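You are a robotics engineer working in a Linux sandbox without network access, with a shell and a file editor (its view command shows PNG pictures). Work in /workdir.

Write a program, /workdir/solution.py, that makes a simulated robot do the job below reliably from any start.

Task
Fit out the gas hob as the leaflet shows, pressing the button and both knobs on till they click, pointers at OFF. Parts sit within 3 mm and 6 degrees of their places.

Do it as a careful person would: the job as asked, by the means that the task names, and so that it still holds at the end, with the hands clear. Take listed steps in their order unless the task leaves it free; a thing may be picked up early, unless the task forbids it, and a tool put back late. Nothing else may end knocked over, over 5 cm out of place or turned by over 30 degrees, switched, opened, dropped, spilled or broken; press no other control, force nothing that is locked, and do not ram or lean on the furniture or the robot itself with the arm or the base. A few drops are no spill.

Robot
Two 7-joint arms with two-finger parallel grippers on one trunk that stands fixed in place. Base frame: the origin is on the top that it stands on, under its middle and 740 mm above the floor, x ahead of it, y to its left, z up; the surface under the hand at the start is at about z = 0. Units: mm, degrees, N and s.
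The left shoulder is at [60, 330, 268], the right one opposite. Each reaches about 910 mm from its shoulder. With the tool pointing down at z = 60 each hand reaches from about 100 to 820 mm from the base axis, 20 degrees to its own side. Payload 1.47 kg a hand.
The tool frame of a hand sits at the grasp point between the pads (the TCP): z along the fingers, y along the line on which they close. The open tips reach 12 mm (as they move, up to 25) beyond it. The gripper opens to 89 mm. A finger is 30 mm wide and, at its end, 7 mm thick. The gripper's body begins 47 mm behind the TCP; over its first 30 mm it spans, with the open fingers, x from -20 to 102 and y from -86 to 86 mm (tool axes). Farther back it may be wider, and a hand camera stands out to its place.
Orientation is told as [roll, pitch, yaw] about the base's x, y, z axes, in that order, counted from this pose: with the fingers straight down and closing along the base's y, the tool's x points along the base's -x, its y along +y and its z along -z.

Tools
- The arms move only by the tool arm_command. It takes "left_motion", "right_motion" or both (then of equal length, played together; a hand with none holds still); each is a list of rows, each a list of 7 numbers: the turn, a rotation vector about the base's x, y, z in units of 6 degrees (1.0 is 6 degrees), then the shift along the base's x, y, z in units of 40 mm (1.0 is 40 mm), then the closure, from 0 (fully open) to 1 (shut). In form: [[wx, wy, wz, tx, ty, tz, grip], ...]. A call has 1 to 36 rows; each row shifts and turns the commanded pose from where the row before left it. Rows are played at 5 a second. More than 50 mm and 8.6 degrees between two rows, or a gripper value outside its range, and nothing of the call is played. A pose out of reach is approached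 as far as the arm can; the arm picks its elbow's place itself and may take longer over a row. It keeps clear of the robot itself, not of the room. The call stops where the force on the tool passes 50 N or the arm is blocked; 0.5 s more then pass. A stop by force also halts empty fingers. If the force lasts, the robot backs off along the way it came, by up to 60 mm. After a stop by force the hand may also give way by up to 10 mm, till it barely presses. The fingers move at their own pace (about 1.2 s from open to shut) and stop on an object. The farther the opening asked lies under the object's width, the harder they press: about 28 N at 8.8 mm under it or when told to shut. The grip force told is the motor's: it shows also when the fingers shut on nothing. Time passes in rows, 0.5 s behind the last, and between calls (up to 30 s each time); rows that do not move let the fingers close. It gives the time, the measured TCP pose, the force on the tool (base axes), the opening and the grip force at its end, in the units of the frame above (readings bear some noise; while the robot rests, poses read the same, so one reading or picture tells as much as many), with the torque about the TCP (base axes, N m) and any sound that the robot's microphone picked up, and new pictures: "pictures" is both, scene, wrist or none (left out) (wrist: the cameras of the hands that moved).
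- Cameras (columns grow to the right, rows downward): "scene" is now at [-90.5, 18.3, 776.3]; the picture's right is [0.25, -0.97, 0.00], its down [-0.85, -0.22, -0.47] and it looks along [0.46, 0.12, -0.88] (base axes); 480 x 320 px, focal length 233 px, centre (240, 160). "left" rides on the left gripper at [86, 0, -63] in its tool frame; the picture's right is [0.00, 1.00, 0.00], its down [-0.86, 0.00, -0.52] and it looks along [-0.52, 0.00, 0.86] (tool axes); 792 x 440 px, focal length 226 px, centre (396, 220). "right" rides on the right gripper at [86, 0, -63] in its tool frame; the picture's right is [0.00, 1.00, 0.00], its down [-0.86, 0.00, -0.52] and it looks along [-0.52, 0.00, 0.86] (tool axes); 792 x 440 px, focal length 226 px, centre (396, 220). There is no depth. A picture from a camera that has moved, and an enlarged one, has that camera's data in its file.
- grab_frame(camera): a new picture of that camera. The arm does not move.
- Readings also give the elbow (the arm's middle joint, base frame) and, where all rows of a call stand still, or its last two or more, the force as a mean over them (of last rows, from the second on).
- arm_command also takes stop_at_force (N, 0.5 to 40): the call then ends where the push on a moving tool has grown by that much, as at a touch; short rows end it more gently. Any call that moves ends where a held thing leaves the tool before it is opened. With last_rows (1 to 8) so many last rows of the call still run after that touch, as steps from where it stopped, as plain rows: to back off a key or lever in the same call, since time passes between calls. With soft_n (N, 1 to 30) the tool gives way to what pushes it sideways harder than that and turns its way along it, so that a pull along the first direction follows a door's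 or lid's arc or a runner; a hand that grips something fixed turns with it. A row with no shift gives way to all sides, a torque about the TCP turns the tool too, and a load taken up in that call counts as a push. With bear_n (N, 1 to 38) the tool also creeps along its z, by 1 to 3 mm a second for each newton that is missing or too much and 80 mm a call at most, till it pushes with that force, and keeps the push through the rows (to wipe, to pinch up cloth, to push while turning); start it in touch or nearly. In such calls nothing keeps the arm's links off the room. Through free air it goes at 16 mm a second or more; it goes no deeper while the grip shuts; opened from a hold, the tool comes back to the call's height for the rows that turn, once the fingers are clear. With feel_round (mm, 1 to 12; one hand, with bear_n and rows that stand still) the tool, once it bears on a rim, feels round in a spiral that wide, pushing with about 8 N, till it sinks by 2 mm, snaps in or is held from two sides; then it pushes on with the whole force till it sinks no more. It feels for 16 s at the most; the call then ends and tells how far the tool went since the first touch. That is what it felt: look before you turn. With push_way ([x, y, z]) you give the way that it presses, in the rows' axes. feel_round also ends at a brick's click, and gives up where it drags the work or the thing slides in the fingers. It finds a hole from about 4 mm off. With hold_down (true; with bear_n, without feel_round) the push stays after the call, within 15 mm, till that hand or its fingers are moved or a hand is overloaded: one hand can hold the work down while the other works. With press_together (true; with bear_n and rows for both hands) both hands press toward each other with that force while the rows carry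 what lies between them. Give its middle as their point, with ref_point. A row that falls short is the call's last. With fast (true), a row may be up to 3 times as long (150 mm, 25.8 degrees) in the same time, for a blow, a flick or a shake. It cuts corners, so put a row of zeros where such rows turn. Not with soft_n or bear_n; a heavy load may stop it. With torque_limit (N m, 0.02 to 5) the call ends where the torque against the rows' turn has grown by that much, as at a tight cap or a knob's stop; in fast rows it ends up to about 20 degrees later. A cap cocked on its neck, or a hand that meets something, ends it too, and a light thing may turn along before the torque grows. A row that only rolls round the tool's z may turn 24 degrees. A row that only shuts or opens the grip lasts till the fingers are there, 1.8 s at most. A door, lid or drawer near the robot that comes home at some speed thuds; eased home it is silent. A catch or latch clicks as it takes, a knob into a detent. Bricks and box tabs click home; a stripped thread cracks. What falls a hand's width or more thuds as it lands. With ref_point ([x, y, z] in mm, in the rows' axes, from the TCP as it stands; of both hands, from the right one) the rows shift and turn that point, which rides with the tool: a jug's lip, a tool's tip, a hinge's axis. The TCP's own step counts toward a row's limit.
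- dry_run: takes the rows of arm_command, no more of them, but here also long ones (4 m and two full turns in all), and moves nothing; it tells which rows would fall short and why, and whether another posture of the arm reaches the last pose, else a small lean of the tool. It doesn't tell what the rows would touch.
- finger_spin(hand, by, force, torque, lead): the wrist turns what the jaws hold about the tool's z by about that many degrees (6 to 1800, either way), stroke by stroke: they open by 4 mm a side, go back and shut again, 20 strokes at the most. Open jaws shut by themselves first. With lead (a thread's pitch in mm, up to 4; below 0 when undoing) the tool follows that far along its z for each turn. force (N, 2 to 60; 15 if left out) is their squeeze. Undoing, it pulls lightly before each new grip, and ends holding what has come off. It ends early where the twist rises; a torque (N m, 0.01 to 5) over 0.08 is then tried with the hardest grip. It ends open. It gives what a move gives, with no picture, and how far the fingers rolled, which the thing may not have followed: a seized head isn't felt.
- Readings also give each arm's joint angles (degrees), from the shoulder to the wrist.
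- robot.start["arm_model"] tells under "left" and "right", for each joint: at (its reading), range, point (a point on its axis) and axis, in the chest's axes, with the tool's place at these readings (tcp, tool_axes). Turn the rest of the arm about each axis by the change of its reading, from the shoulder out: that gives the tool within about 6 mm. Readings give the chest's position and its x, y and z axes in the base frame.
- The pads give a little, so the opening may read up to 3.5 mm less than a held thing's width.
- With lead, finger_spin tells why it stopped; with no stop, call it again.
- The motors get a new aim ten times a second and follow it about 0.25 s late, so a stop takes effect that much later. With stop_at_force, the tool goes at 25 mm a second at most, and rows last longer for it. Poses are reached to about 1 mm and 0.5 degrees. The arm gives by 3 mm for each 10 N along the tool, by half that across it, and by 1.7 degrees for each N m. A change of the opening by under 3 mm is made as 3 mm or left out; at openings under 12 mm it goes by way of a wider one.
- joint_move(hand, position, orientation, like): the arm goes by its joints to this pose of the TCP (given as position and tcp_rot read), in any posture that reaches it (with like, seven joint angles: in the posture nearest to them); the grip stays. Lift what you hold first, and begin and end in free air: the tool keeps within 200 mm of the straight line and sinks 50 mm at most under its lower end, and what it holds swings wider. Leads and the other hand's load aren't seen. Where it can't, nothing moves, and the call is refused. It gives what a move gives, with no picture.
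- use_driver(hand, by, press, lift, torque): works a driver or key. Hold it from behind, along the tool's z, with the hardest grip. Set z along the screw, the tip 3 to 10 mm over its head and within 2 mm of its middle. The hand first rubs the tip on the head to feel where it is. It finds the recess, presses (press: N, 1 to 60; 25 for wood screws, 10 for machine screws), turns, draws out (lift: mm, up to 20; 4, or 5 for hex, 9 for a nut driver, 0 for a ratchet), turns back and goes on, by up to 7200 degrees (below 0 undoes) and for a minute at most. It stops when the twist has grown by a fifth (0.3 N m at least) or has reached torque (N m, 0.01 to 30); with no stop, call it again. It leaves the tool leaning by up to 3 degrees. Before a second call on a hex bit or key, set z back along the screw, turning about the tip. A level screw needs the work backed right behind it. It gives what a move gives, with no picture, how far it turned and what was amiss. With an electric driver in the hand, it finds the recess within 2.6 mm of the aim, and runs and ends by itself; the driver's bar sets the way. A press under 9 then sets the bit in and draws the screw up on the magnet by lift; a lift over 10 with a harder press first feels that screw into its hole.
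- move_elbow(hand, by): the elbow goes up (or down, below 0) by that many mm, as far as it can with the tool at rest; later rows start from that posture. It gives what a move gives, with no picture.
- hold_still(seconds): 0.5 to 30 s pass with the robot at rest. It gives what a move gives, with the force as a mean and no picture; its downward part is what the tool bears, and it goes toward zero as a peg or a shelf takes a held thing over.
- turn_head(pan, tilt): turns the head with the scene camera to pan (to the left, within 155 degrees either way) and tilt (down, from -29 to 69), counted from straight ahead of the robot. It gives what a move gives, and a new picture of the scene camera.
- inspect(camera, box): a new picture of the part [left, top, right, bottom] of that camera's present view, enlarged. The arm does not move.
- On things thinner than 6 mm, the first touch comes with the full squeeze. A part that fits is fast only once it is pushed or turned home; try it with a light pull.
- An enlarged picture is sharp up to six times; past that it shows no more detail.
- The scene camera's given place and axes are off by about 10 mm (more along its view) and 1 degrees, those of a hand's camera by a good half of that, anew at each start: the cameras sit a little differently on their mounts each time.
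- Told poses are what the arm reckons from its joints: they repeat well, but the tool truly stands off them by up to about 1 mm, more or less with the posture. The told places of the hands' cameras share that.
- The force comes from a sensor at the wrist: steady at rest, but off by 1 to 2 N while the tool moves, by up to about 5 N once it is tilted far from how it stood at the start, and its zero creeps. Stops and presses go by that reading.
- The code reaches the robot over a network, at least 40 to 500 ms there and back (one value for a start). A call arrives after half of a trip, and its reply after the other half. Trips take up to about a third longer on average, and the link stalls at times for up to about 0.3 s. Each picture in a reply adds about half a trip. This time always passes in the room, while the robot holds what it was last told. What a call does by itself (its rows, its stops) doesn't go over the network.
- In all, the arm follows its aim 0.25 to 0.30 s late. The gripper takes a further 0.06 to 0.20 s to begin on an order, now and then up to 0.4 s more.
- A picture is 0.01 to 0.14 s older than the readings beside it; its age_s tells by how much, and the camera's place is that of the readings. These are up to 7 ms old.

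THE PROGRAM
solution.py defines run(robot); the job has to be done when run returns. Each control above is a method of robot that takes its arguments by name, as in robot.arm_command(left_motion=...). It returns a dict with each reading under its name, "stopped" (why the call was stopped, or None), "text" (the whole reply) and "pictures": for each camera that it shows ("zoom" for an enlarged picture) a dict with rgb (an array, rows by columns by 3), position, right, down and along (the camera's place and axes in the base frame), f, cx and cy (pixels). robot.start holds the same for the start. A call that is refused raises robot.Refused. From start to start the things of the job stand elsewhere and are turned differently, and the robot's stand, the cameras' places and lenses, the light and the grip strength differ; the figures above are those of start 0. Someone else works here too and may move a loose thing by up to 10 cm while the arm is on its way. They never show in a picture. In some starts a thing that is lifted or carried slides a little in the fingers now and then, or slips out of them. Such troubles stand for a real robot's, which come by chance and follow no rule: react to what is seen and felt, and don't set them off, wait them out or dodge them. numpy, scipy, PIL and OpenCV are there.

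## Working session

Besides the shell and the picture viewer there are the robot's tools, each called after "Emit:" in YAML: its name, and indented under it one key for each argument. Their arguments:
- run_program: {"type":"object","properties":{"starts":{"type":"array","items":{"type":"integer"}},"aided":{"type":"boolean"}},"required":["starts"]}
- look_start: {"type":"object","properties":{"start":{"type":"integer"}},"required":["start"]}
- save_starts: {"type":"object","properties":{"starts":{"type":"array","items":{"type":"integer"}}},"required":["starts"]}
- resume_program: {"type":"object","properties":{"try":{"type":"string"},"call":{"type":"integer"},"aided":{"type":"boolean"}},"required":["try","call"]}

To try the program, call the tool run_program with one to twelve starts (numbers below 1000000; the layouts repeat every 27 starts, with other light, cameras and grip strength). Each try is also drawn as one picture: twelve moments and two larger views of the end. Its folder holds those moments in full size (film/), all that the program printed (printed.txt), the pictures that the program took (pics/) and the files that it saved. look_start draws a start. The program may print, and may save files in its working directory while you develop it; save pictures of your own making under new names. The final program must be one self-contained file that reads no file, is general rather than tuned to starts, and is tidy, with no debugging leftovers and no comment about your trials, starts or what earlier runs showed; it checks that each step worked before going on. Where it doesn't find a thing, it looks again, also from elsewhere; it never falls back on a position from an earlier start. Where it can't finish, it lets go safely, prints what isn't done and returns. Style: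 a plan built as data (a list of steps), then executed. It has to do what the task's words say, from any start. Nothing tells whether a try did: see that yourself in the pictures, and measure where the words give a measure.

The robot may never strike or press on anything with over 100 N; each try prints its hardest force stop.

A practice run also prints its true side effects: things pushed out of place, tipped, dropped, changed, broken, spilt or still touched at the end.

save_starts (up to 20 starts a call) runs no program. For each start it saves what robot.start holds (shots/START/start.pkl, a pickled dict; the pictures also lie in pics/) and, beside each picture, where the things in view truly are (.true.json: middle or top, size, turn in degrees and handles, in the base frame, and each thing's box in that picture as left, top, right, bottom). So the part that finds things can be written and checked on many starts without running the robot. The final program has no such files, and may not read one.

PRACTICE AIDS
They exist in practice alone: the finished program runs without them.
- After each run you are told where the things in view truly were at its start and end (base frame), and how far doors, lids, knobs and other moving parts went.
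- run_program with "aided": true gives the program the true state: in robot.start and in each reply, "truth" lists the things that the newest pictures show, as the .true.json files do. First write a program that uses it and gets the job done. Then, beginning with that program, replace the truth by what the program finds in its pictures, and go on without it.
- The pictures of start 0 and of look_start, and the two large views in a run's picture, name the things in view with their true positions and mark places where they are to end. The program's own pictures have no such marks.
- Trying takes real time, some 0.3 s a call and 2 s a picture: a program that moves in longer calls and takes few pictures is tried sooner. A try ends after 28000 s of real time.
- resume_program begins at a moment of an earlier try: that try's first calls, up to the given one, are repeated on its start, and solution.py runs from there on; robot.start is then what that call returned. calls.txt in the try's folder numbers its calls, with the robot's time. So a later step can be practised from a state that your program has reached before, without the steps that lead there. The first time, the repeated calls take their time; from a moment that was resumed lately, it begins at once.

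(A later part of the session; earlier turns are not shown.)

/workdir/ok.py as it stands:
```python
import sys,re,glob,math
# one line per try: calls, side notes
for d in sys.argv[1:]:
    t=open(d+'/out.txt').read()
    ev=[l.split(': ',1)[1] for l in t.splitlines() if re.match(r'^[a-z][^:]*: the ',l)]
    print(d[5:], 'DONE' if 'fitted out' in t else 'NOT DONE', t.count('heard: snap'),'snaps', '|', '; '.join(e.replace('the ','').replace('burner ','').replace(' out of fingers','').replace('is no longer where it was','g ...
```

Emit:
run_program:
  starts: [38,54,56,57,59,61,62,63,64,66,68,70]

```text
start 38: the program ran to its end; ended at 857 s after 488 calls; force stops 0; side effects: none; picture: runs/036_start38/film.png
truly, at the start (base frame, mm): gas hob middle [377.0, 312.0, 33.0], turned -47.0 degrees; large burner crown middle [458.0, 503.0, 10.0], turned -51.0 degrees; large burner cap middle [792.0, 646.0, 8.0], turned -130.0 degrees; pan support middle [886.0, 430.0, 24.0], turned -31.0 degrees; small burner crown middle [44.0, 162.0, 10.0], turned 135.0 degrees; small burner cap middle [152.0, 246.0, 8.0], turned 163.0 degrees; pan support middle [315.0, -1.0, 24.0], turned -132.0 degrees; hob knob middle [540.0, 609.0, 12.0], turned -66.0 degrees; hob knob middle [239.0, 212.0, 12.0], turned -79.0 degrees; spark button middle [135.0, 116.0, 9.0], turned -50.0 degrees; gas hob leaflet middle [694.0, 112.0, 133.0], turned -137.0 degrees
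truly, at the end (base frame, mm): gas hob middle [377.0, 312.0, 33.0], turned -47.0 degrees; large burner crown middle [285.0, 410.0, 57.0], turned -47.0 degrees; large burner cap middle [285.0, 410.0, 68.0], turned 43.0 degrees; pan support middle [285.0, 411.0, 66.0], turned 133.0 degrees; small burner crown middle [406.0, 281.0, 57.0], turned 58.0 degrees; small burner cap middle [406.0, 281.0, 68.0], turned 56.0 degrees; pan support middle [406.0, 281.0, 66.0], turned -137.0 degrees; hob knob middle [554.0, 226.0, 56.0], turned -47.0 degrees; hob knob middle [500.0, 176.0, 56.0], turned -48.0 degrees; spark button middle [447.0, 127.0, 53.0], turned -82.0 degrees; gas hob leaflet middle [694.0, 112.0, 133.0], turned -137.0 degrees

start 54: the program ran to its end; ended at 455 s after 315 calls; force stops 0; side effects: none; picture: runs/036_start54/film.png
truly, at the start (base frame, mm): gas hob middle [306.0, 206.0, 33.0], turned -89.0 degrees; large burner cap middle [315.0, 646.0, 8.0], turned 74.0 degrees; pan support middle [492.0, 572.0, 24.0], turned 42.0 degrees; small burner crown middle [127.0, -104.0, 10.0], turned 141.0 degrees; small burner cap middle [113.0, -200.0, 8.0], turned -56.0 degrees; pan support middle [399.0, -222.0, 24.0], turned 4.0 degrees; hob knob middle [393.0, -72.0, 12.0], turned 6.0 degrees; spark button middle [234.0, -216.0, 9.0], turned 167.0 degrees; gas hob leaflet middle [661.0, 216.0, 133.0], turned -90.0 degrees
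truly, at the end (base frame, mm): gas hob middle [306.0, 206.0, 33.0], turned -89.0 degrees; large burner cap middle [305.0, 342.0, 68.0], turned 30.0 degrees; pan support middle [307.0, 164.0, 66.0], turned -89.0 degrees; small burner cap middle [307.0, 164.0, 68.0], turned -25.0 degrees; pan support middle [305.0, 341.0, 66.0], turned -89.0 degrees; hob knob middle [306.0, 23.0, 56.0], turned -89.0 degrees; hob knob middle [380.0, 24.0, 56.0], turned -89.0 degrees; spark button middle [234.0, 22.0, 53.0], turned -178.0 degrees; gas hob leaflet middle [661.0, 216.0, 133.0], turned -90.0 degrees

start 56: the program ran to its end; ended at 865 s after 484 calls; force stops 0; side effects: none; picture: runs/036_start56/film.png
truly, at the start (base frame, mm): gas hob middle [304.0, 141.0, 33.0], turned -83.0 degrees; large burner crown middle [202.0, 571.0, 10.0], turned -91.0 degrees; large burner cap middle [247.0, 434.0, 8.0], turned 63.0 degrees; pan support middle [439.0, 532.0, 24.0], turned -51.0 degrees; small burner crown middle [98.0, 111.0, 10.0], turned 38.0 degrees; small burner cap middle [92.0, -172.0, 8.0], turned 50.0 degrees; pan support middle [592.0, -166.0, 24.0], turned 102.0 degrees; hob knob middle [123.0, 232.0, 12.0], turned 135.0 degrees; hob knob middle [284.0, -175.0, 12.0], turned 105.0 degrees; spark button middle [436.0, -180.0, 9.0], turned 111.0 degrees; gas hob leaflet middle [614.0, 209.0, 133.0], turned -84.0 degrees
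truly, at the end (base frame, mm): gas hob middle [304.0, 141.0, 33.0], turned -83.0 degrees; large burner crown middle [287.0, 275.0, 57.0], turned -157.0 degrees; large burner cap middle [287.0, 274.0, 68.0], turned 70.0 degrees; pan support middle [310.0, 99.0, 66.0], turned -173.0 degrees; small burner crown middle [309.0, 99.0, 57.0], turned -3.0 degrees; small burner cap middle [309.0, 100.0, 68.0], turned 73.0 degrees; pan support middle [287.0, 275.0, 66.0], turned -173.0 degrees; hob knob middle [325.0, -41.0, 56.0], turned -83.0 degrees; hob knob middle [398.0, -31.0, 56.0], turned -83.0 degrees; spark button middle [253.0, -50.0, 53.0], turned 149.0 degrees; gas hob leaflet middle [614.0, 209.0, 133.0], turned -84.0 degrees

start 57: the program ran to its end; ended at 615 s after 401 calls; force stops 0; side effects: none; picture: runs/036_start57/film.png
truly, at the start (base frame, mm): gas hob middle [324.0, 105.0, 33.0], turned -86.0 degrees; large burner cap middle [56.0, 133.0, 8.0], turned 143.0 degrees; pan support middle [487.0, 480.0, 24.0], turned -148.0 degrees; small burner crown middle [93.0, -127.0, 10.0], turned -85.0 degrees; small burner cap middle [218.0, -255.0, 8.0], turned -90.0 degrees; pan support middle [482.0, -246.0, 24.0], turned 110.0 degrees; hob knob middle [156.0, 258.0, 12.0], turned -71.0 degrees; hob knob middle [332.0, -268.0, 12.0], turned -31.0 degrees; spark button middle [239.0, -200.0, 9.0], turned -22.0 degrees; gas hob leaflet middle [659.0, 106.0, 133.0], turned -91.0 degrees
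truly, at the end (base frame, mm): gas hob middle [324.0, 105.0, 33.0], turned -86.0 degrees; large burner cap middle [315.0, 240.0, 68.0], turned 103.0 degrees; pan support middle [313.0, 239.0, 66.0], turned -176.0 degrees; small burner crown middle [328.0, 63.0, 57.0], turned -10.0 degrees; small burner cap middle [328.0, 62.0, 68.0], turned -41.0 degrees; pan support middle [328.0, 63.0, 66.0], turned -176.0 degrees; hob knob middle [336.0, -78.0, 56.0], turned -84.0 degrees; hob knob middle [410.0, -73.0, 56.0], turned -86.0 degrees; spark button middle [264.0, -83.0, 53.0], turned -18.0 degrees; gas hob leaflet middle [659.0, 106.0, 133.0], turned -91.0 degrees

start 59: the program ran to its end; ended at 518 s after 331 calls; force stops 0; side effects: none; picture: runs/036_start59/film.png
truly, at the start (base frame, mm): gas hob middle [284.0, 265.0, 33.0], turned -93.0 degrees; large burner crown middle [216.0, 675.0, 10.0], turned -29.0 degrees; large burner cap middle [34.0, 571.0, 8.0], turned 158.0 degrees; pan support middle [405.0, 615.0, 24.0], turned -115.0 degrees; small burner crown middle [68.0, 183.0, 10.0], turned -56.0 degrees; small burner cap middle [172.0, -5.0, 8.0], turned -88.0 degrees; pan support middle [411.0, -122.0, 24.0], turned -113.0 degrees; hob knob middle [91.0, 459.0, 12.0], turned 168.0 degrees; hob knob middle [66.0, 93.0, 12.0], turned -108.0 degrees; gas hob leaflet middle [563.0, 224.0, 133.0], turned -79.0 degrees
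truly, at the end (base frame, mm): gas hob middle [284.0, 265.0, 33.0], turned -93.0 degrees; large burner cap middle [290.0, 400.0, 68.0], turned 81.0 degrees; pan support middle [283.0, 223.0, 66.0], turned -93.0 degrees; small burner cap middle [282.0, 223.0, 68.0], turned -45.0 degrees; pan support middle [290.0, 400.0, 66.0], turned -93.0 degrees; hob knob middle [274.0, 82.0, 56.0], turned -92.0 degrees; hob knob middle [348.0, 79.0, 56.0], turned -93.0 degrees; spark button middle [202.0, 86.0, 53.0], turned -18.0 degrees; gas hob leaflet middle [563.0, 224.0, 133.0], turned -79.0 degrees

start 61: the program ran to its end; ended at 422 s after 305 calls; force stops 0; side effects: none; picture: runs/036_start61/film.png
truly, at the start (base frame, mm): gas hob middle [469.0, -329.0, 33.0], turned 53.0 degrees; large burner crown middle [304.0, -223.0, 10.0], turned -137.0 degrees; large burner cap middle [121.0, -51.0, 8.0], turned 107.0 degrees; pan support middle [343.0, 177.0, 24.0], turned 164.0 degrees; small burner crown middle [655.0, -658.0, 10.0], turned 2.0 degrees; small burner cap middle [725.0, -501.0, 8.0], turned -78.0 degrees; pan support middle [832.0, -328.0, 24.0], turned -31.0 degrees; hob knob middle [236.0, -80.0, 12.0], turned 66.0 degrees; hob knob middle [594.0, -476.0, 12.0], turned -122.0 degrees; spark button middle [635.0, -439.0, 9.0], turned -13.0 degrees; gas hob leaflet middle [676.0, -2.0, 133.0], turned -40.0 degrees
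truly, at the end (base frame, mm): gas hob middle [469.0, -329.0, 33.0], turned 53.0 degrees; large burner crown middle [389.0, -436.0, 57.0], turned 172.0 degrees; large burner cap middle [389.0, -436.0, 68.0], turned -20.0 degrees; pan support middle [494.0, -296.0, 66.0], turned 143.0 degrees; small burner crown middle [496.0, -295.0, 57.0], turned 8.0 degrees; small burner cap middle [496.0, -295.0, 68.0], turned -85.0 degrees; pan support middle [387.0, -437.0, 66.0], turned -127.0 degrees; hob knob middle [524.0, -140.0, 56.0], turned 53.0 degrees; hob knob middle [582.0, -185.0, 56.0], turned 52.0 degrees; spark button middle [639.0, -229.0, 53.0], turned 8.0 degrees; gas hob leaflet middle [676.0, -2.0, 133.0], turned -40.0 degrees

start 62: the program ran to its end; ended at 476 s after 328 calls; force stops 0; side effects: none; picture: runs/036_start62/film.png
truly, at the start (base frame, mm): gas hob middle [305.0, 317.0, 33.0], turned -90.0 degrees; large burner crown middle [266.0, 650.0, 10.0], turned -176.0 degrees; large burner cap middle [90.0, 689.0, 8.0], turned -90.0 degrees; pan support middle [439.0, 676.0, 24.0], turned -107.0 degrees; small burner crown middle [37.0, 101.0, 10.0], turned -34.0 degrees; small burner cap middle [266.0, -40.0, 8.0], turned -20.0 degrees; pan support middle [476.0, -52.0, 24.0], turned 89.0 degrees; hob knob middle [272.0, 719.0, 12.0], turned 3.0 degrees; hob knob middle [134.0, 116.0, 12.0], turned 142.0 degrees; spark button middle [105.0, 45.0, 9.0], turned -82.0 degrees; gas hob leaflet middle [576.0, 321.0, 133.0], turned -93.0 degrees
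truly, at the end (base frame, mm): gas hob middle [305.0, 317.0, 33.0], turned -90.0 degrees; large burner crown middle [305.0, 451.0, 57.0], turned 136.0 degrees; large burner cap middle [304.0, 452.0, 68.0], turned -150.0 degrees; pan support middle [305.0, 275.0, 66.0], turned -90.0 degrees; small burner crown middle [306.0, 274.0, 57.0], turned -74.0 degrees; small burner cap middle [306.0, 274.0, 68.0], turned 25.0 degrees; pan support middle [305.0, 452.0, 66.0], turned 91.0 degrees; hob knob middle [379.0, 134.0, 56.0], turned -89.0 degrees; hob knob middle [305.0, 134.0, 56.0], turned -90.0 degrees; spark button middle [233.0, 133.0, 53.0], turned -83.0 degrees; gas hob leaflet middle [576.0, 321.0, 133.0], turned -93.0 degrees

start 63: the program ran to its end; ended at 563 s after 345 calls; force stops 0; side effects: none; picture: runs/036_start63/film.png
truly, at the start (base frame, mm): gas hob middle [473.0, 312.0, 33.0], turned -134.0 degrees; large burner crown middle [312.0, 445.0, 10.0], turned 131.0 degrees; large burner cap middle [619.0, 647.0, 8.0], turned -36.0 degrees; pan support middle [789.0, 540.0, 24.0], turned 59.0 degrees; small burner crown middle [185.0, 306.0, 10.0], turned 62.0 degrees; small burner cap middle [95.0, 61.0, 8.0], turned -146.0 degrees; pan support middle [374.0, -90.0, 24.0], turned -168.0 degrees; hob knob middle [712.0, 332.0, 12.0], turned -3.0 degrees; hob knob middle [229.0, 90.0, 12.0], turned -180.0 degrees; spark button middle [312.0, 94.0, 9.0], turned 165.0 degrees; gas hob leaflet middle [728.0, 121.0, 133.0], turned -133.0 degrees
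truly, at the end (base frame, mm): gas hob middle [473.0, 312.0, 33.0], turned -134.0 degrees; large burner crown middle [566.0, 409.0, 57.0], turned 91.0 degrees; large burner cap middle [566.0, 408.0, 68.0], turned -96.0 degrees; pan support middle [567.0, 409.0, 66.0], turned 136.0 degrees; small burner crown middle [444.0, 281.0, 57.0], turned -179.0 degrees; small burner cap middle [445.0, 281.0, 68.0], turned 171.0 degrees; pan support middle [444.0, 281.0, 66.0], turned -44.0 degrees; hob knob middle [344.0, 181.0, 56.0], turned -133.0 degrees; hob knob middle [398.0, 130.0, 56.0], turned -134.0 degrees; spark button middle [293.0, 231.0, 53.0], turned -161.0 degrees; gas hob leaflet middle [728.0, 121.0, 133.0], turned -133.0 degrees

start 64: the program ran to its end; ended at 486 s after 347 calls; force stops 0; side effects: none; picture: runs/036_start64/film.png
truly, at the start (base frame, mm): gas hob middle [269.0, 395.0, 33.0], turned -84.0 degrees; large burner crown middle [257.0, 719.0, 10.0], turned -65.0 degrees; large burner cap middle [38.0, 673.0, 8.0], turned -171.0 degrees; pan support middle [427.0, 750.0, 24.0], turned 178.0 degrees; small burner crown middle [114.0, 168.0, 10.0], turned 166.0 degrees; small burner cap middle [201.0, 63.0, 8.0], turned 61.0 degrees; pan support middle [595.0, 79.0, 24.0], turned 55.0 degrees; hob knob middle [97.0, 819.0, 12.0], turned 6.0 degrees; hob knob middle [324.0, 73.0, 12.0], turned -141.0 degrees; spark button middle [394.0, 133.0, 9.0], turned -127.0 degrees
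truly, at the end (base frame, mm): gas hob middle [269.0, 395.0, 33.0], turned -84.0 degrees; large burner crown middle [255.0, 529.0, 57.0], turned -99.0 degrees; large burner cap middle [255.0, 529.0, 68.0], turned 135.0 degrees; pan support middle [255.0, 529.0, 66.0], turned 97.0 degrees; small burner crown middle [274.0, 352.0, 57.0], turned -99.0 degrees; small burner cap middle [275.0, 353.0, 68.0], turned 127.0 degrees; pan support middle [274.0, 354.0, 66.0], turned 96.0 degrees; hob knob middle [287.0, 213.0, 56.0], turned -83.0 degrees; hob knob middle [361.0, 221.0, 56.0], turned -83.0 degrees; spark button middle [215.0, 205.0, 53.0], turned -122.0 degrees; gas hob leaflet middle [531.0, 428.0, 133.0], turned -94.0 degrees

start 66: the program ran to its end; ended at 579 s after 321 calls; force stops 0; side effects: none; picture: runs/036_start66/film.png
truly, at the start (base frame, mm): gas hob middle [327.0, 301.0, 33.0], turned -98.0 degrees; large burner crown middle [147.0, 589.0, 10.0], turned -84.0 degrees; large burner cap middle [177.0, 715.0, 8.0], turned 173.0 degrees; pan support middle [427.0, 672.0, 24.0], turned 25.0 degrees; small burner crown middle [118.0, -133.0, 10.0], turned 148.0 degrees; small burner cap middle [106.0, 121.0, 8.0], turned -43.0 degrees; pan support middle [545.0, -81.0, 24.0], turned 60.0 degrees; hob knob middle [126.0, 463.0, 12.0], turned -157.0 degrees; hob knob middle [96.0, -53.0, 12.0], turned 27.0 degrees; spark button middle [292.0, -13.0, 9.0], turned -144.0 degrees; gas hob leaflet middle [604.0, 321.0, 133.0], turned -95.0 degrees
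truly, at the end (base frame, mm): gas hob middle [327.0, 301.0, 33.0], turned -98.0 degrees; large burner cap middle [347.0, 435.0, 68.0], turned 106.0 degrees; pan support middle [347.0, 435.0, 66.0], turned -9.0 degrees; small burner crown middle [321.0, 260.0, 57.0], turned -158.0 degrees; small burner cap middle [321.0, 259.0, 68.0], turned -112.0 degrees; pan support middle [321.0, 259.0, 66.0], turned 172.0 degrees; hob knob middle [298.0, 120.0, 56.0], turned -98.0 degrees; hob knob middle [371.0, 110.0, 56.0], turned -99.0 degrees; spark button middle [227.0, 131.0, 53.0], turned -135.0 degrees; gas hob leaflet middle [604.0, 321.0, 133.0], turned -95.0 degrees

start 68: the program ran to its end; ended at 474 s after 323 calls; force stops 0; side effects: none; picture: runs/036_start68/film.png
truly, at the start (base frame, mm): gas hob middle [294.0, 252.0, 33.0], turned -85.0 degrees; large burner crown middle [98.0, 540.0, 10.0], turned -78.0 degrees; large burner cap middle [134.0, 664.0, 8.0], turned 104.0 degrees; pan support middle [308.0, 588.0, 24.0], turned -85.0 degrees; small burner crown middle [92.0, -195.0, 10.0], turned 97.0 degrees; small burner cap middle [80.0, 103.0, 8.0], turned -80.0 degrees; pan support middle [417.0, -137.0, 24.0], turned 42.0 degrees; hob knob middle [335.0, 732.0, 12.0], turned 36.0 degrees; hob knob middle [98.0, -41.0, 12.0], turned -55.0 degrees; spark button middle [264.0, -53.0, 9.0], turned -71.0 degrees; gas hob leaflet middle [546.0, 257.0, 133.0], turned -84.0 degrees
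truly, at the end (base frame, mm): gas hob middle [294.0, 252.0, 33.0], turned -85.0 degrees; large burner crown middle [282.0, 387.0, 57.0], turned -99.0 degrees; large burner cap middle [282.0, 388.0, 68.0], turned 50.0 degrees; pan support middle [282.0, 386.0, 66.0], turned -85.0 degrees; small burner crown middle [299.0, 211.0, 57.0], turned 52.0 degrees; small burner cap middle [299.0, 212.0, 68.0], turned -133.0 degrees; pan support middle [298.0, 210.0, 66.0], turned -175.0 degrees; hob knob middle [383.0, 77.0, 56.0], turned -83.0 degrees; hob knob middle [309.0, 70.0, 56.0], turned -84.0 degrees; spark button middle [237.0, 63.0, 53.0], turned -66.0 degrees; gas hob leaflet middle [546.0, 257.0, 133.0], turned -84.0 degrees

start 70: the program ran to its end; ended at 685 s after 424 calls; force stops 0; side effects: none; picture: runs/036_start70/film.png
truly, at the start (base frame, mm): gas hob middle [484.0, 257.0, 33.0], turned -140.0 degrees; large burner crown middle [469.0, 555.0, 10.0], turned 7.0 degrees; large burner cap middle [772.0, 498.0, 8.0], turned 85.0 degrees; pan support middle [878.0, 315.0, 24.0], turned -140.0 degrees; small burner crown middle [286.0, 359.0, 10.0], turned -50.0 degrees; small burner cap middle [61.0, 225.0, 8.0], turned -169.0 degrees; pan support middle [316.0, -137.0, 24.0], turned -82.0 degrees; hob knob middle [633.0, 560.0, 12.0], turned 147.0 degrees; hob knob middle [251.0, 69.0, 12.0], turned -163.0 degrees; spark button middle [107.0, 88.0, 9.0], turned -159.0 degrees; gas hob leaflet middle [658.0, 18.0, 133.0], turned -131.0 degrees
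truly, at the end (base frame, mm): gas hob middle [484.0, 257.0, 33.0], turned -140.0 degrees; large burner crown middle [587.0, 344.0, 57.0], turned -12.0 degrees; large burner cap middle [587.0, 343.0, 68.0], turned 100.0 degrees; pan support middle [587.0, 345.0, 66.0], turned -139.0 degrees; small burner crown middle [452.0, 231.0, 57.0], turned -91.0 degrees; small burner cap middle [452.0, 231.0, 68.0], turned -158.0 degrees; pan support middle [452.0, 229.0, 66.0], turned 41.0 degrees; hob knob middle [343.0, 140.0, 56.0], turned -139.0 degrees; hob knob middle [391.0, 84.0, 56.0], turned -140.0 degrees; spark button middle [296.0, 195.0, 53.0], turned 177.0 degrees; gas hob leaflet middle [658.0, 18.0, 133.0], turned -131.0 degrees
```

```bash
cd /workdir && ls && cp -r src src_v5 2>/dev/null; ls src; wc -l src/*.py; python3 ok.py runs/036_* | head -40; cat build.py
```

```text
anom.sh
base.py
body.py
build.py
data.py
dry2.py
dryan.py
ed.py
ev1.py
ev2.py
ev3.py
ev4.py
ev5.py
ev6.py
exp.py
head.py
hl.sh
k1.py
kin.py
lay.py
mont.py
off1.py
off2.py
off2d.py
ok.py
p.py
pics
runs
shots
solution.py
src
src_v1
src_v2
src_v3
src_v4
start0
t.py
t2.py
t3.py
top.py
v
vis.py
x.py
a_base.py
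b_arm.py
c_choose.py
d_hand.py
dev_dry.py
dev_flip.py
dev_log.py
dev_room.py
dev_scatter.py
dev_surv.py
dev_tuck.py
e_view.py
f_find.py
g_eyes.py
h_work.py
   361 src/a_base.py
   368 src/b_arm.py
   221 src/c_choose.py
   206 src/d_hand.py
    36 src/dev_dry.py
    36 src/dev_flip.py
    81 src/dev_log.py
     5 src/dev_room.py
    35 src/dev_scatter.py
     4 src/dev_surv.py
    37 src/dev_tuck.py
   124 src/e_view.py
   476 src/f_find.py
   250 src/g_eyes.py
   240 src/h_work.py
  2480 total
036_start38 DONE 3 snaps | small crown slipped; large crown gone; large crown gone; large crown slipped; large cap slipped
036_start54 DONE 3 snaps | small crown gone
036_start56 DONE 3 snaps | pan support slipped; pan support slipped; knob slipped
036_start57 DONE 3 snaps | large crown slipped; large crown gone
036_start59 DONE 3 snaps | 
036_start61 DONE 3 snaps | 
036_start62 DONE 3 snaps | knob gone
036_start63 DONE 3 snaps | pan support slipped; spark button gone
036_start64 DONE 3 snaps | 
036_start66 DONE 3 snaps | 
036_start68 DONE 3 snaps | 
036_start70 DONE 3 snaps | large crown slipped; large crown gone; pan support slipped
import sys,glob
parts=sorted(f for f in glob.glob('/workdir/src/?_*.py'))+[f'/workdir/src/dev_{n}.py' for n in sys.argv[1:]]
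open('/workdir/solution.py','w').write(''.join(open(f).read() for f in parts))
```

```bash
cd /workdir && cat src/a_base.py
```

```text
"""Fit out a gas hob: burner crowns, burner caps, pan supports, knobs and spark button.

The robot surveys the bench with its cameras, calibrates them on the hob, builds the plan as a list
of steps and carries these out one by one, checking each by touch, sound and sight.
Units are mm, degrees and N; a pose is a 4 x 4 matrix in the base frame.
"""
import functools
import itertools
import math
from dataclasses import dataclass, field, replace

import cv2
import numpy as np
from scipy.ndimage import gaussian_filter1d
from scipy.spatial.distance import cdist
from scipy.spatial.transform import Rotation


class Setback(Exception):
    """An action did not work out; its step may be tried again."""


class HobMoved(Setback):
    """The bench has to be surveyed anew."""


class DeadEnd(Exception):
    """The job cannot be finished."""


# ----------------------------------------------------------------------------------------------------
# Geometry

X, Y, Z = range(3)
UP = np.array([0.0, 0.0, 1.0])
TOOL_DOWN = np.diag([-1.0, 1.0, -1.0])
UPRIGHT, ON_ITS_SIDE, UPSIDE_DOWN = 0, 90, 180


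def first(results):
    """The first result that is not None."""
    return next((result for result in results if result is not None), None)


def norm(vectors):
    return np.linalg.norm(vectors, axis=-1)


def unit(vectors):
    return vectors / np.maximum(norm(vectors), 1e-9)[..., None]


def wrap(angle, period=360.0):
    return (angle + period / 2) % period - period / 2


def turn(axis, degrees):
    """Rotation matrices about a coordinate axis, for one angle or many."""
    angle = np.radians(np.asarray(degrees, float))
    i, j = (axis + 1) % 3, (axis + 2) % 3
    rotation = np.zeros(angle.shape + (3, 3))
    rotation[..., axis, axis] = 1
    rotation[..., i, i] = rotation[..., j, j] = np.cos(angle)
    rotation[..., j, i], rotation[..., i, j] = np.sin(angle), -np.sin(angle)
    return rotation


def rotation_by(vector):
    return Rotation.from_rotvec(vector, degrees=True).as_matrix()


def make_pose(position, rotation=np.eye(3)):
    pose = np.eye(4)
    pose[:3, :3], pose[:3, 3] = rotation, position
    return pose


def upright(x, y, z=0.0, yaw=0.0):
    return make_pose([x, y, z], turn(Z, yaw))


def raised(pose, height):
    return make_pose(pose[:3, 3] + height * UP, pose[:3, :3])


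def inverse(pose):
    return np.linalg.inv(pose)


def apply(pose, points):
    return np.asarray(points, float) @ pose[:3, :3].T + pose[:3, 3]


def yaw_of(pose):
    return math.degrees(math.atan2(pose[1, 0], pose[0, 0]))


def tip_of(pose):
    """Which way up a thing lies."""
    return 90 * round(math.degrees(math.acos(np.clip(pose[2, 2], -1, 1))) / 90)


def apart(a, b):
    """Horizontal distance between two poses."""
    return float(norm(a[:2, 3] - b[:2, 3]))


def angle_between(a, b):
    return math.degrees(Rotation.from_matrix(a[:3, :3] @ b[:3, :3].T).magnitude())


def ring(radius, z, count=24):
    angles = np.arange(count) * 2 * np.pi / count
    return np.stack([radius * np.cos(angles), radius * np.sin(angles), np.full(count, float(z))], 1)


def placed(spheres, pose):
    return np.c_[apply(pose, spheres[:, :3]), spheres[:, 3]]


def beads(start, end, radius, count):
    """Spheres (x, y, z, radius) strung along a line."""
    return [(*point, radius) for point in np.linspace(start, end, count)]


# ----------------------------------------------------------------------------------------------------
# The hob, its parts and the plan

@dataclass(frozen=True)
class Kind:
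    """A kind of part. Its frame stands on the middle of its foot."""
    name: str
    colour: str
    radius: float       # of the rim, or half the side of a pan support
    rim: float          # height at which the rim begins
    height: float
    tip_height: float   # of the fingertips above the foot, when it is gripped
    width: float        # between the fingers, when it is gripped
    period: float       # it looks the same after this turn; 0 for any turn

    def middle(self, pose):
        return apply(pose, [0, 0, self.height / 2])

    def lying(self, x=0.0, y=0.0, tip=UPRIGHT, yaw=0.0, floor=0.0):
        """The pose of such a part at rest on a level floor, with its middle over (x, y)."""
        middle = [x, y, floor + (self.radius if tip == ON_ITS_SIDE else self.height / 2)]
        return make_pose(middle, turn(Z, yaw) @ turn(Y, tip)) @ upright(0, 0, -self.height / 2)


LARGE_CROWN = Kind("large burner crown", "light", 30, 9, 20, 10.5, 60, 0)
SMALL_CROWN = Kind("small burner crown", "light", 23, 9, 20, 10.5, 46, 0)
LARGE_CAP = Kind("large burner cap", "dark", 30, 7, 16, 9.0, 60, 0)
SMALL_CAP = Kind("small burner cap", "dark", 23, 7, 16, 9.0, 46, 0)
SUPPORT = Kind("pan support", "dark", 79, 28, 48, 37.5, 8, 90)
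KNOB = Kind("knob", "dark", 18, 0, 24, 8.0, 36, 360)
BUTTON = Kind("spark button", "red", 11, 0, 18, 6.0, 22, 0)
ROUND_KINDS = (LARGE_CROWN, SMALL_CROWN, LARGE_CAP, SMALL_CAP, KNOB, BUTTON)
SUPPORT_LEG = 74.0      # the legs stand this far from the middle along both axes
SUPPORT_HOLD = 42.0     # a pan support is taken by one of its bars, this far from the middle

# The hob's x points to its controls and its y from the spindles to their OFF dots.
PLATE_HALF, PLATE_Z = np.array([229.5, 114.7]), 42.0
BODY_HALF, BODY_Z = PLATE_HALF - 15, 40.0
LARGE_CUP, SMALL_CUP, CUP_Z = (-135.0, 0.0), (42.0, 0.0), 56.0
SPINDLES, BUTTON_STEM = ((183.0, 72.0), (183.0, -2.0)), (183.0, -74.0)
OFF_DOTS = ((183.2, 99.4), (183.2, 25.3))
ELECTRODES = ((42, 32), (53, 31), (-135, 39), (-124, 38))
SOCKETS = ((116, 74), (-32, -74), (-61, 74), (-209, -74))

LEAFLET_HALF, LEAFLET_HEIGHT, LEAFLET_LEAN = np.array([210.0, 96.5]), 268.0, 0.48
END_ROOM = 140.0        # a wall may stand this far beyond either end of the bench


@dataclass(frozen=True)
class Step:
    """Put one part on its seat, given in the hob's frame; some are then pressed on till they click."""
    label: str
    kind: Kind
    seat: tuple
    lead: float             # this far above its seat the part first meets the hob
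    press: bool = False


PLAN = [
    Step("small crown on its cup", SMALL_CROWN, (*SMALL_CUP, 47.0), 9.0),
    Step("large crown on its cup", LARGE_CROWN, (*LARGE_CUP, 47.0), 9.0),
    Step("small cap on its crown", SMALL_CAP, (*SMALL_CUP, 60.0), 7.0),
    Step("large cap on its crown", LARGE_CAP, (*LARGE_CUP, 60.0), 7.0),
    Step("pan support over the small burner", SUPPORT, (*SMALL_CUP, 42.0), 5.0),
    Step("pan support over the large burner", SUPPORT, (*LARGE_CUP, 42.0), 5.0),
    Step("rear knob, pointer at OFF", KNOB, (*SPINDLES[0], 45.0), 11.0, press=True),
    Step("front knob, pointer at OFF", KNOB, (*SPINDLES[1], 45.0), 11.0, press=True),
    Step("spark button", BUTTON, (*BUTTON_STEM, 45.0), 8.5, press=True),
]


# ----------------------------------------------------------------------------------------------------
# What is known of the bench

@dataclass
class Block:
    """An obstacle: an upright box with rounded corners. Its +y face may lean back."""
    pose: np.ndarray
    half: tuple
    rounding: float
    top: float
    bottom: float = -1000.0
    lean: float = 0.0

    def sideways(self, points):
        flat = (points[..., :2] - self.pose[:2, 3]) @ self.pose[:2, :2]
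        outside = np.abs(flat) - self.half
        if self.lean:
            face = (flat[..., 1] - self.half[1] + self.lean * points[..., 2]) / math.hypot(1, self.lean)
            outside[..., 1] = np.maximum(outside[..., 1], face)
        return norm(np.maximum(outside, 0)) + np.minimum(outside.max(-1), 0) - self.rounding

    def distance(self, points):
        beside = self.sideways(points)
        beyond = np.maximum(points[..., 2] - self.top, self.bottom - points[..., 2])
        inside = np.minimum(np.maximum(beside, beyond), 0)
        return np.hypot(np.maximum(beside, 0), np.maximum(beyond, 0)) + inside

    def hides(self, points, eye, margin=3.0):
        """Whether the block, less its rounding, stands between the eye and the points."""
        faces = np.array([[1, 0, 0], [-1, 0, 0], [0, 1, self.lean], [0, -1, 0], [0, 0, 1], [0, 0, -1]])
        limits = np.r_[np.repeat(self.half, 2) + margin, self.top - 1, margin - self.bottom]
        at_points, at_eye = (apply(inverse(self.pose), p) @ faces.T - limits for p in (points, eye))
        crossing = at_points / np.where(at_points == at_eye, 1e-9, at_points - at_eye)
        enters = np.where(at_points > 0, np.where(at_eye > 0, 2, crossing), 0).max(-1)
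        return enters < np.where((at_points <= 0) & (at_eye > 0), crossing, 1).min(-1)


@dataclass(eq=False)
class Part:
    kind: Kind
    pose: np.ndarray
    is_confirmed: bool = False      # by a close look, or by turning up again where it was missed

    @property
    def middle(self):
        return self.kind.middle(self.pose)

    @property
    def lowest(self):
        axis = self.pose[:3, 2]
        return self.middle[2] - abs(axis[2]) * self.kind.height / 2 - norm(axis[:2]) * self.kind.radius

    @property
    def stands_on_bench(self):
        return self.pose[2, 2] > 0.999 and self.pose[2, 3] < 3

    @property
    def block(self):
        kind, (x, y, z) = self.kind, self.middle
        top = 2 * z - self.lowest
        if kind is SUPPORT:
            return Block(upright(x, y, 0, yaw_of(self.pose)), (kind.radius, kind.radius), 0, top)
        return Block(upright(x, y), (0, 0), kind.radius, top)


@dataclass
class Bench:
    top: np.ndarray = None          # pose of the bench top's middle; its y points away from the wall
    top_half: np.ndarray = None
    hob: np.ndarray = None
    leaflet: np.ndarray = None      # its y points out of the printed face
    loose: list = field(default_factory=list)
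    fitted: list = field(default_factory=list)      # the steps whose parts are on their seats
    last_seen: dict = field(default_factory=dict)   # for a kind, where such a part went missing
    fallen: set = field(default_factory=set)        # the kinds of which a missing part may lie any way up

    def inland(self, points):
        """How far the points are inside the edge of the bench top."""
        return (self.top_half - np.abs(apply(inverse(self.top), points)[..., :2])).min(-1)

    def holds(self, points):
        return self.inland(points) > 0

    def floors(self, point, reach):
        """The heights on which a thing can rest near a point: the bench, the plate, a burner."""
        burners = [(self.hob @ upright(*cup), CUP_Z) for cup in (LARGE_CUP, SMALL_CUP)]
        burners += [(part.pose, part.block.top) for part in self.seated() if part.kind is not SUPPORT]
        tops = sorted(top for pose, top in burners if norm(pose[:2, 3] - point[:2]) < 25 + reach)
        beside = self.hob_blocks()[0].sideways(point)
        return [0.0] * int(beside > -reach) + [PLATE_Z] * int(beside < reach) + tops[-1:]

    def seat(self, step):
        return self.hob @ upright(*step.seat)

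    def seated(self):
        return [Part(step.kind, self.seat(step)) for step in self.fitted]

    def covering(self, step):
        """The seated parts that come over a step's seat, the uppermost first."""
        return [Part(later.kind, self.seat(later)) for later in PLAN[:PLAN.index(step):-1]
                if later in self.fitted and later.seat[:2] == step.seat[:2]]

    def astray_on_hob(self):
        """The loose parts that lie on the hob or lean on it."""
        return [part for part in self.loose if part.block.top > PLATE_Z + 10
                and self.hob_blocks()[0].sideways(part.middle) < part.kind.radius]

    def way_out(self, part):
        """The level shift that brings a part out from under the overhang of the hob's plate."""
        plate = self.hob_blocks()[0]
        gap = plate.sideways(part.middle) - part.kind.radius
        is_under = gap < 4 and part.lowest < BODY_Z - 10 and part.kind is not SUPPORT
        shifts = ring(min(12 - gap, 30) * is_under, 0, 72)
        return shifts[np.argmax(plate.sideways(part.middle + shifts))]

    def less(self, *parts):
        """The bench as it will be once those parts are taken up."""
        return replace(self, loose=[part for part in self.loose if part not in parts], fitted=[
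            step for step in self.fitted if not any(np.allclose(part.pose, self.seat(step)) for part in parts)])

    def forget(self, part):
        rest, self.last_seen[part.kind] = self.less(part), upright(*part.middle[:2])
        self.loose, self.fitted = rest.loose, rest.fitted

    def doubt(self, part):
        """The part may have fallen, rolled or tipped over from there."""
        self.forget(part)
        self.fallen.add(part.kind)

    def undo(self, step):
        self.doubt(Part(step.kind, self.seat(step)))

    def still_loose(self, kind):
        """How many parts of a kind have yet to be fitted."""
        return sum(step.kind is kind and step not in self.fitted for step in PLAN)

    def hob_blocks(self):
        return [Block(self.hob, PLATE_HALF, 0, PLATE_Z, BODY_Z), Block(self.hob, BODY_HALF, 0, BODY_Z)]

    def screens(self):
        """The hob and the leaflet, which hide parts of the bench."""
        return self.hob_blocks() + [Block(self.leaflet, LEAFLET_HALF, 0, LEAFLET_HEIGHT, lean=LEAFLET_LEAN)]

    def obstacles(self, without=None):
        """All that stands on the bench, less the part `without` and what is right under its middle."""
        length, depth = self.top_half
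        walls = [Block(self.top @ upright(0, 0, 0, yaw) @ upright(distance + 4000, 0), (4000, 4000), 0, 4000)
                 for yaw, distance in ((-90, depth), (0, length + END_ROOM), (180, length + END_ROOM))]
        if self.hob is None or self.leaflet is None:
            return walls + [Block(self.top, (4000, 4000), 0, LEAFLET_HEIGHT)]
        posts = [(LARGE_CUP, 32, CUP_Z), (SMALL_CUP, 25, CUP_Z), (BUTTON_STEM, 4, 54)]
        posts += [(xy, 3, 57) for xy in SPINDLES] + [(xy, 3.5, 66) for xy in ELECTRODES]
        posts += [(xy, 9, 47) for xy in SOCKETS]
        blocks = [Block(self.hob @ upright(*xy), (0, 0), radius, top) for xy, radius, top in posts]
        blocks += [part.block for part in self.loose + self.seated()]
        if without is not None:
            own = without.block
            blocks = [block for block in blocks if apart(block.pose, own.pose) > 6 or block.top > own.top + 5]
        return walls + self.screens() + blocks

    def carrying_height(self):
        """Height of a carried part's foot: enough to pass over the hob and all that is on it."""
        return max([66.0] + [step.seat[2] + step.kind.height for step in self.fitted]) + 22
```

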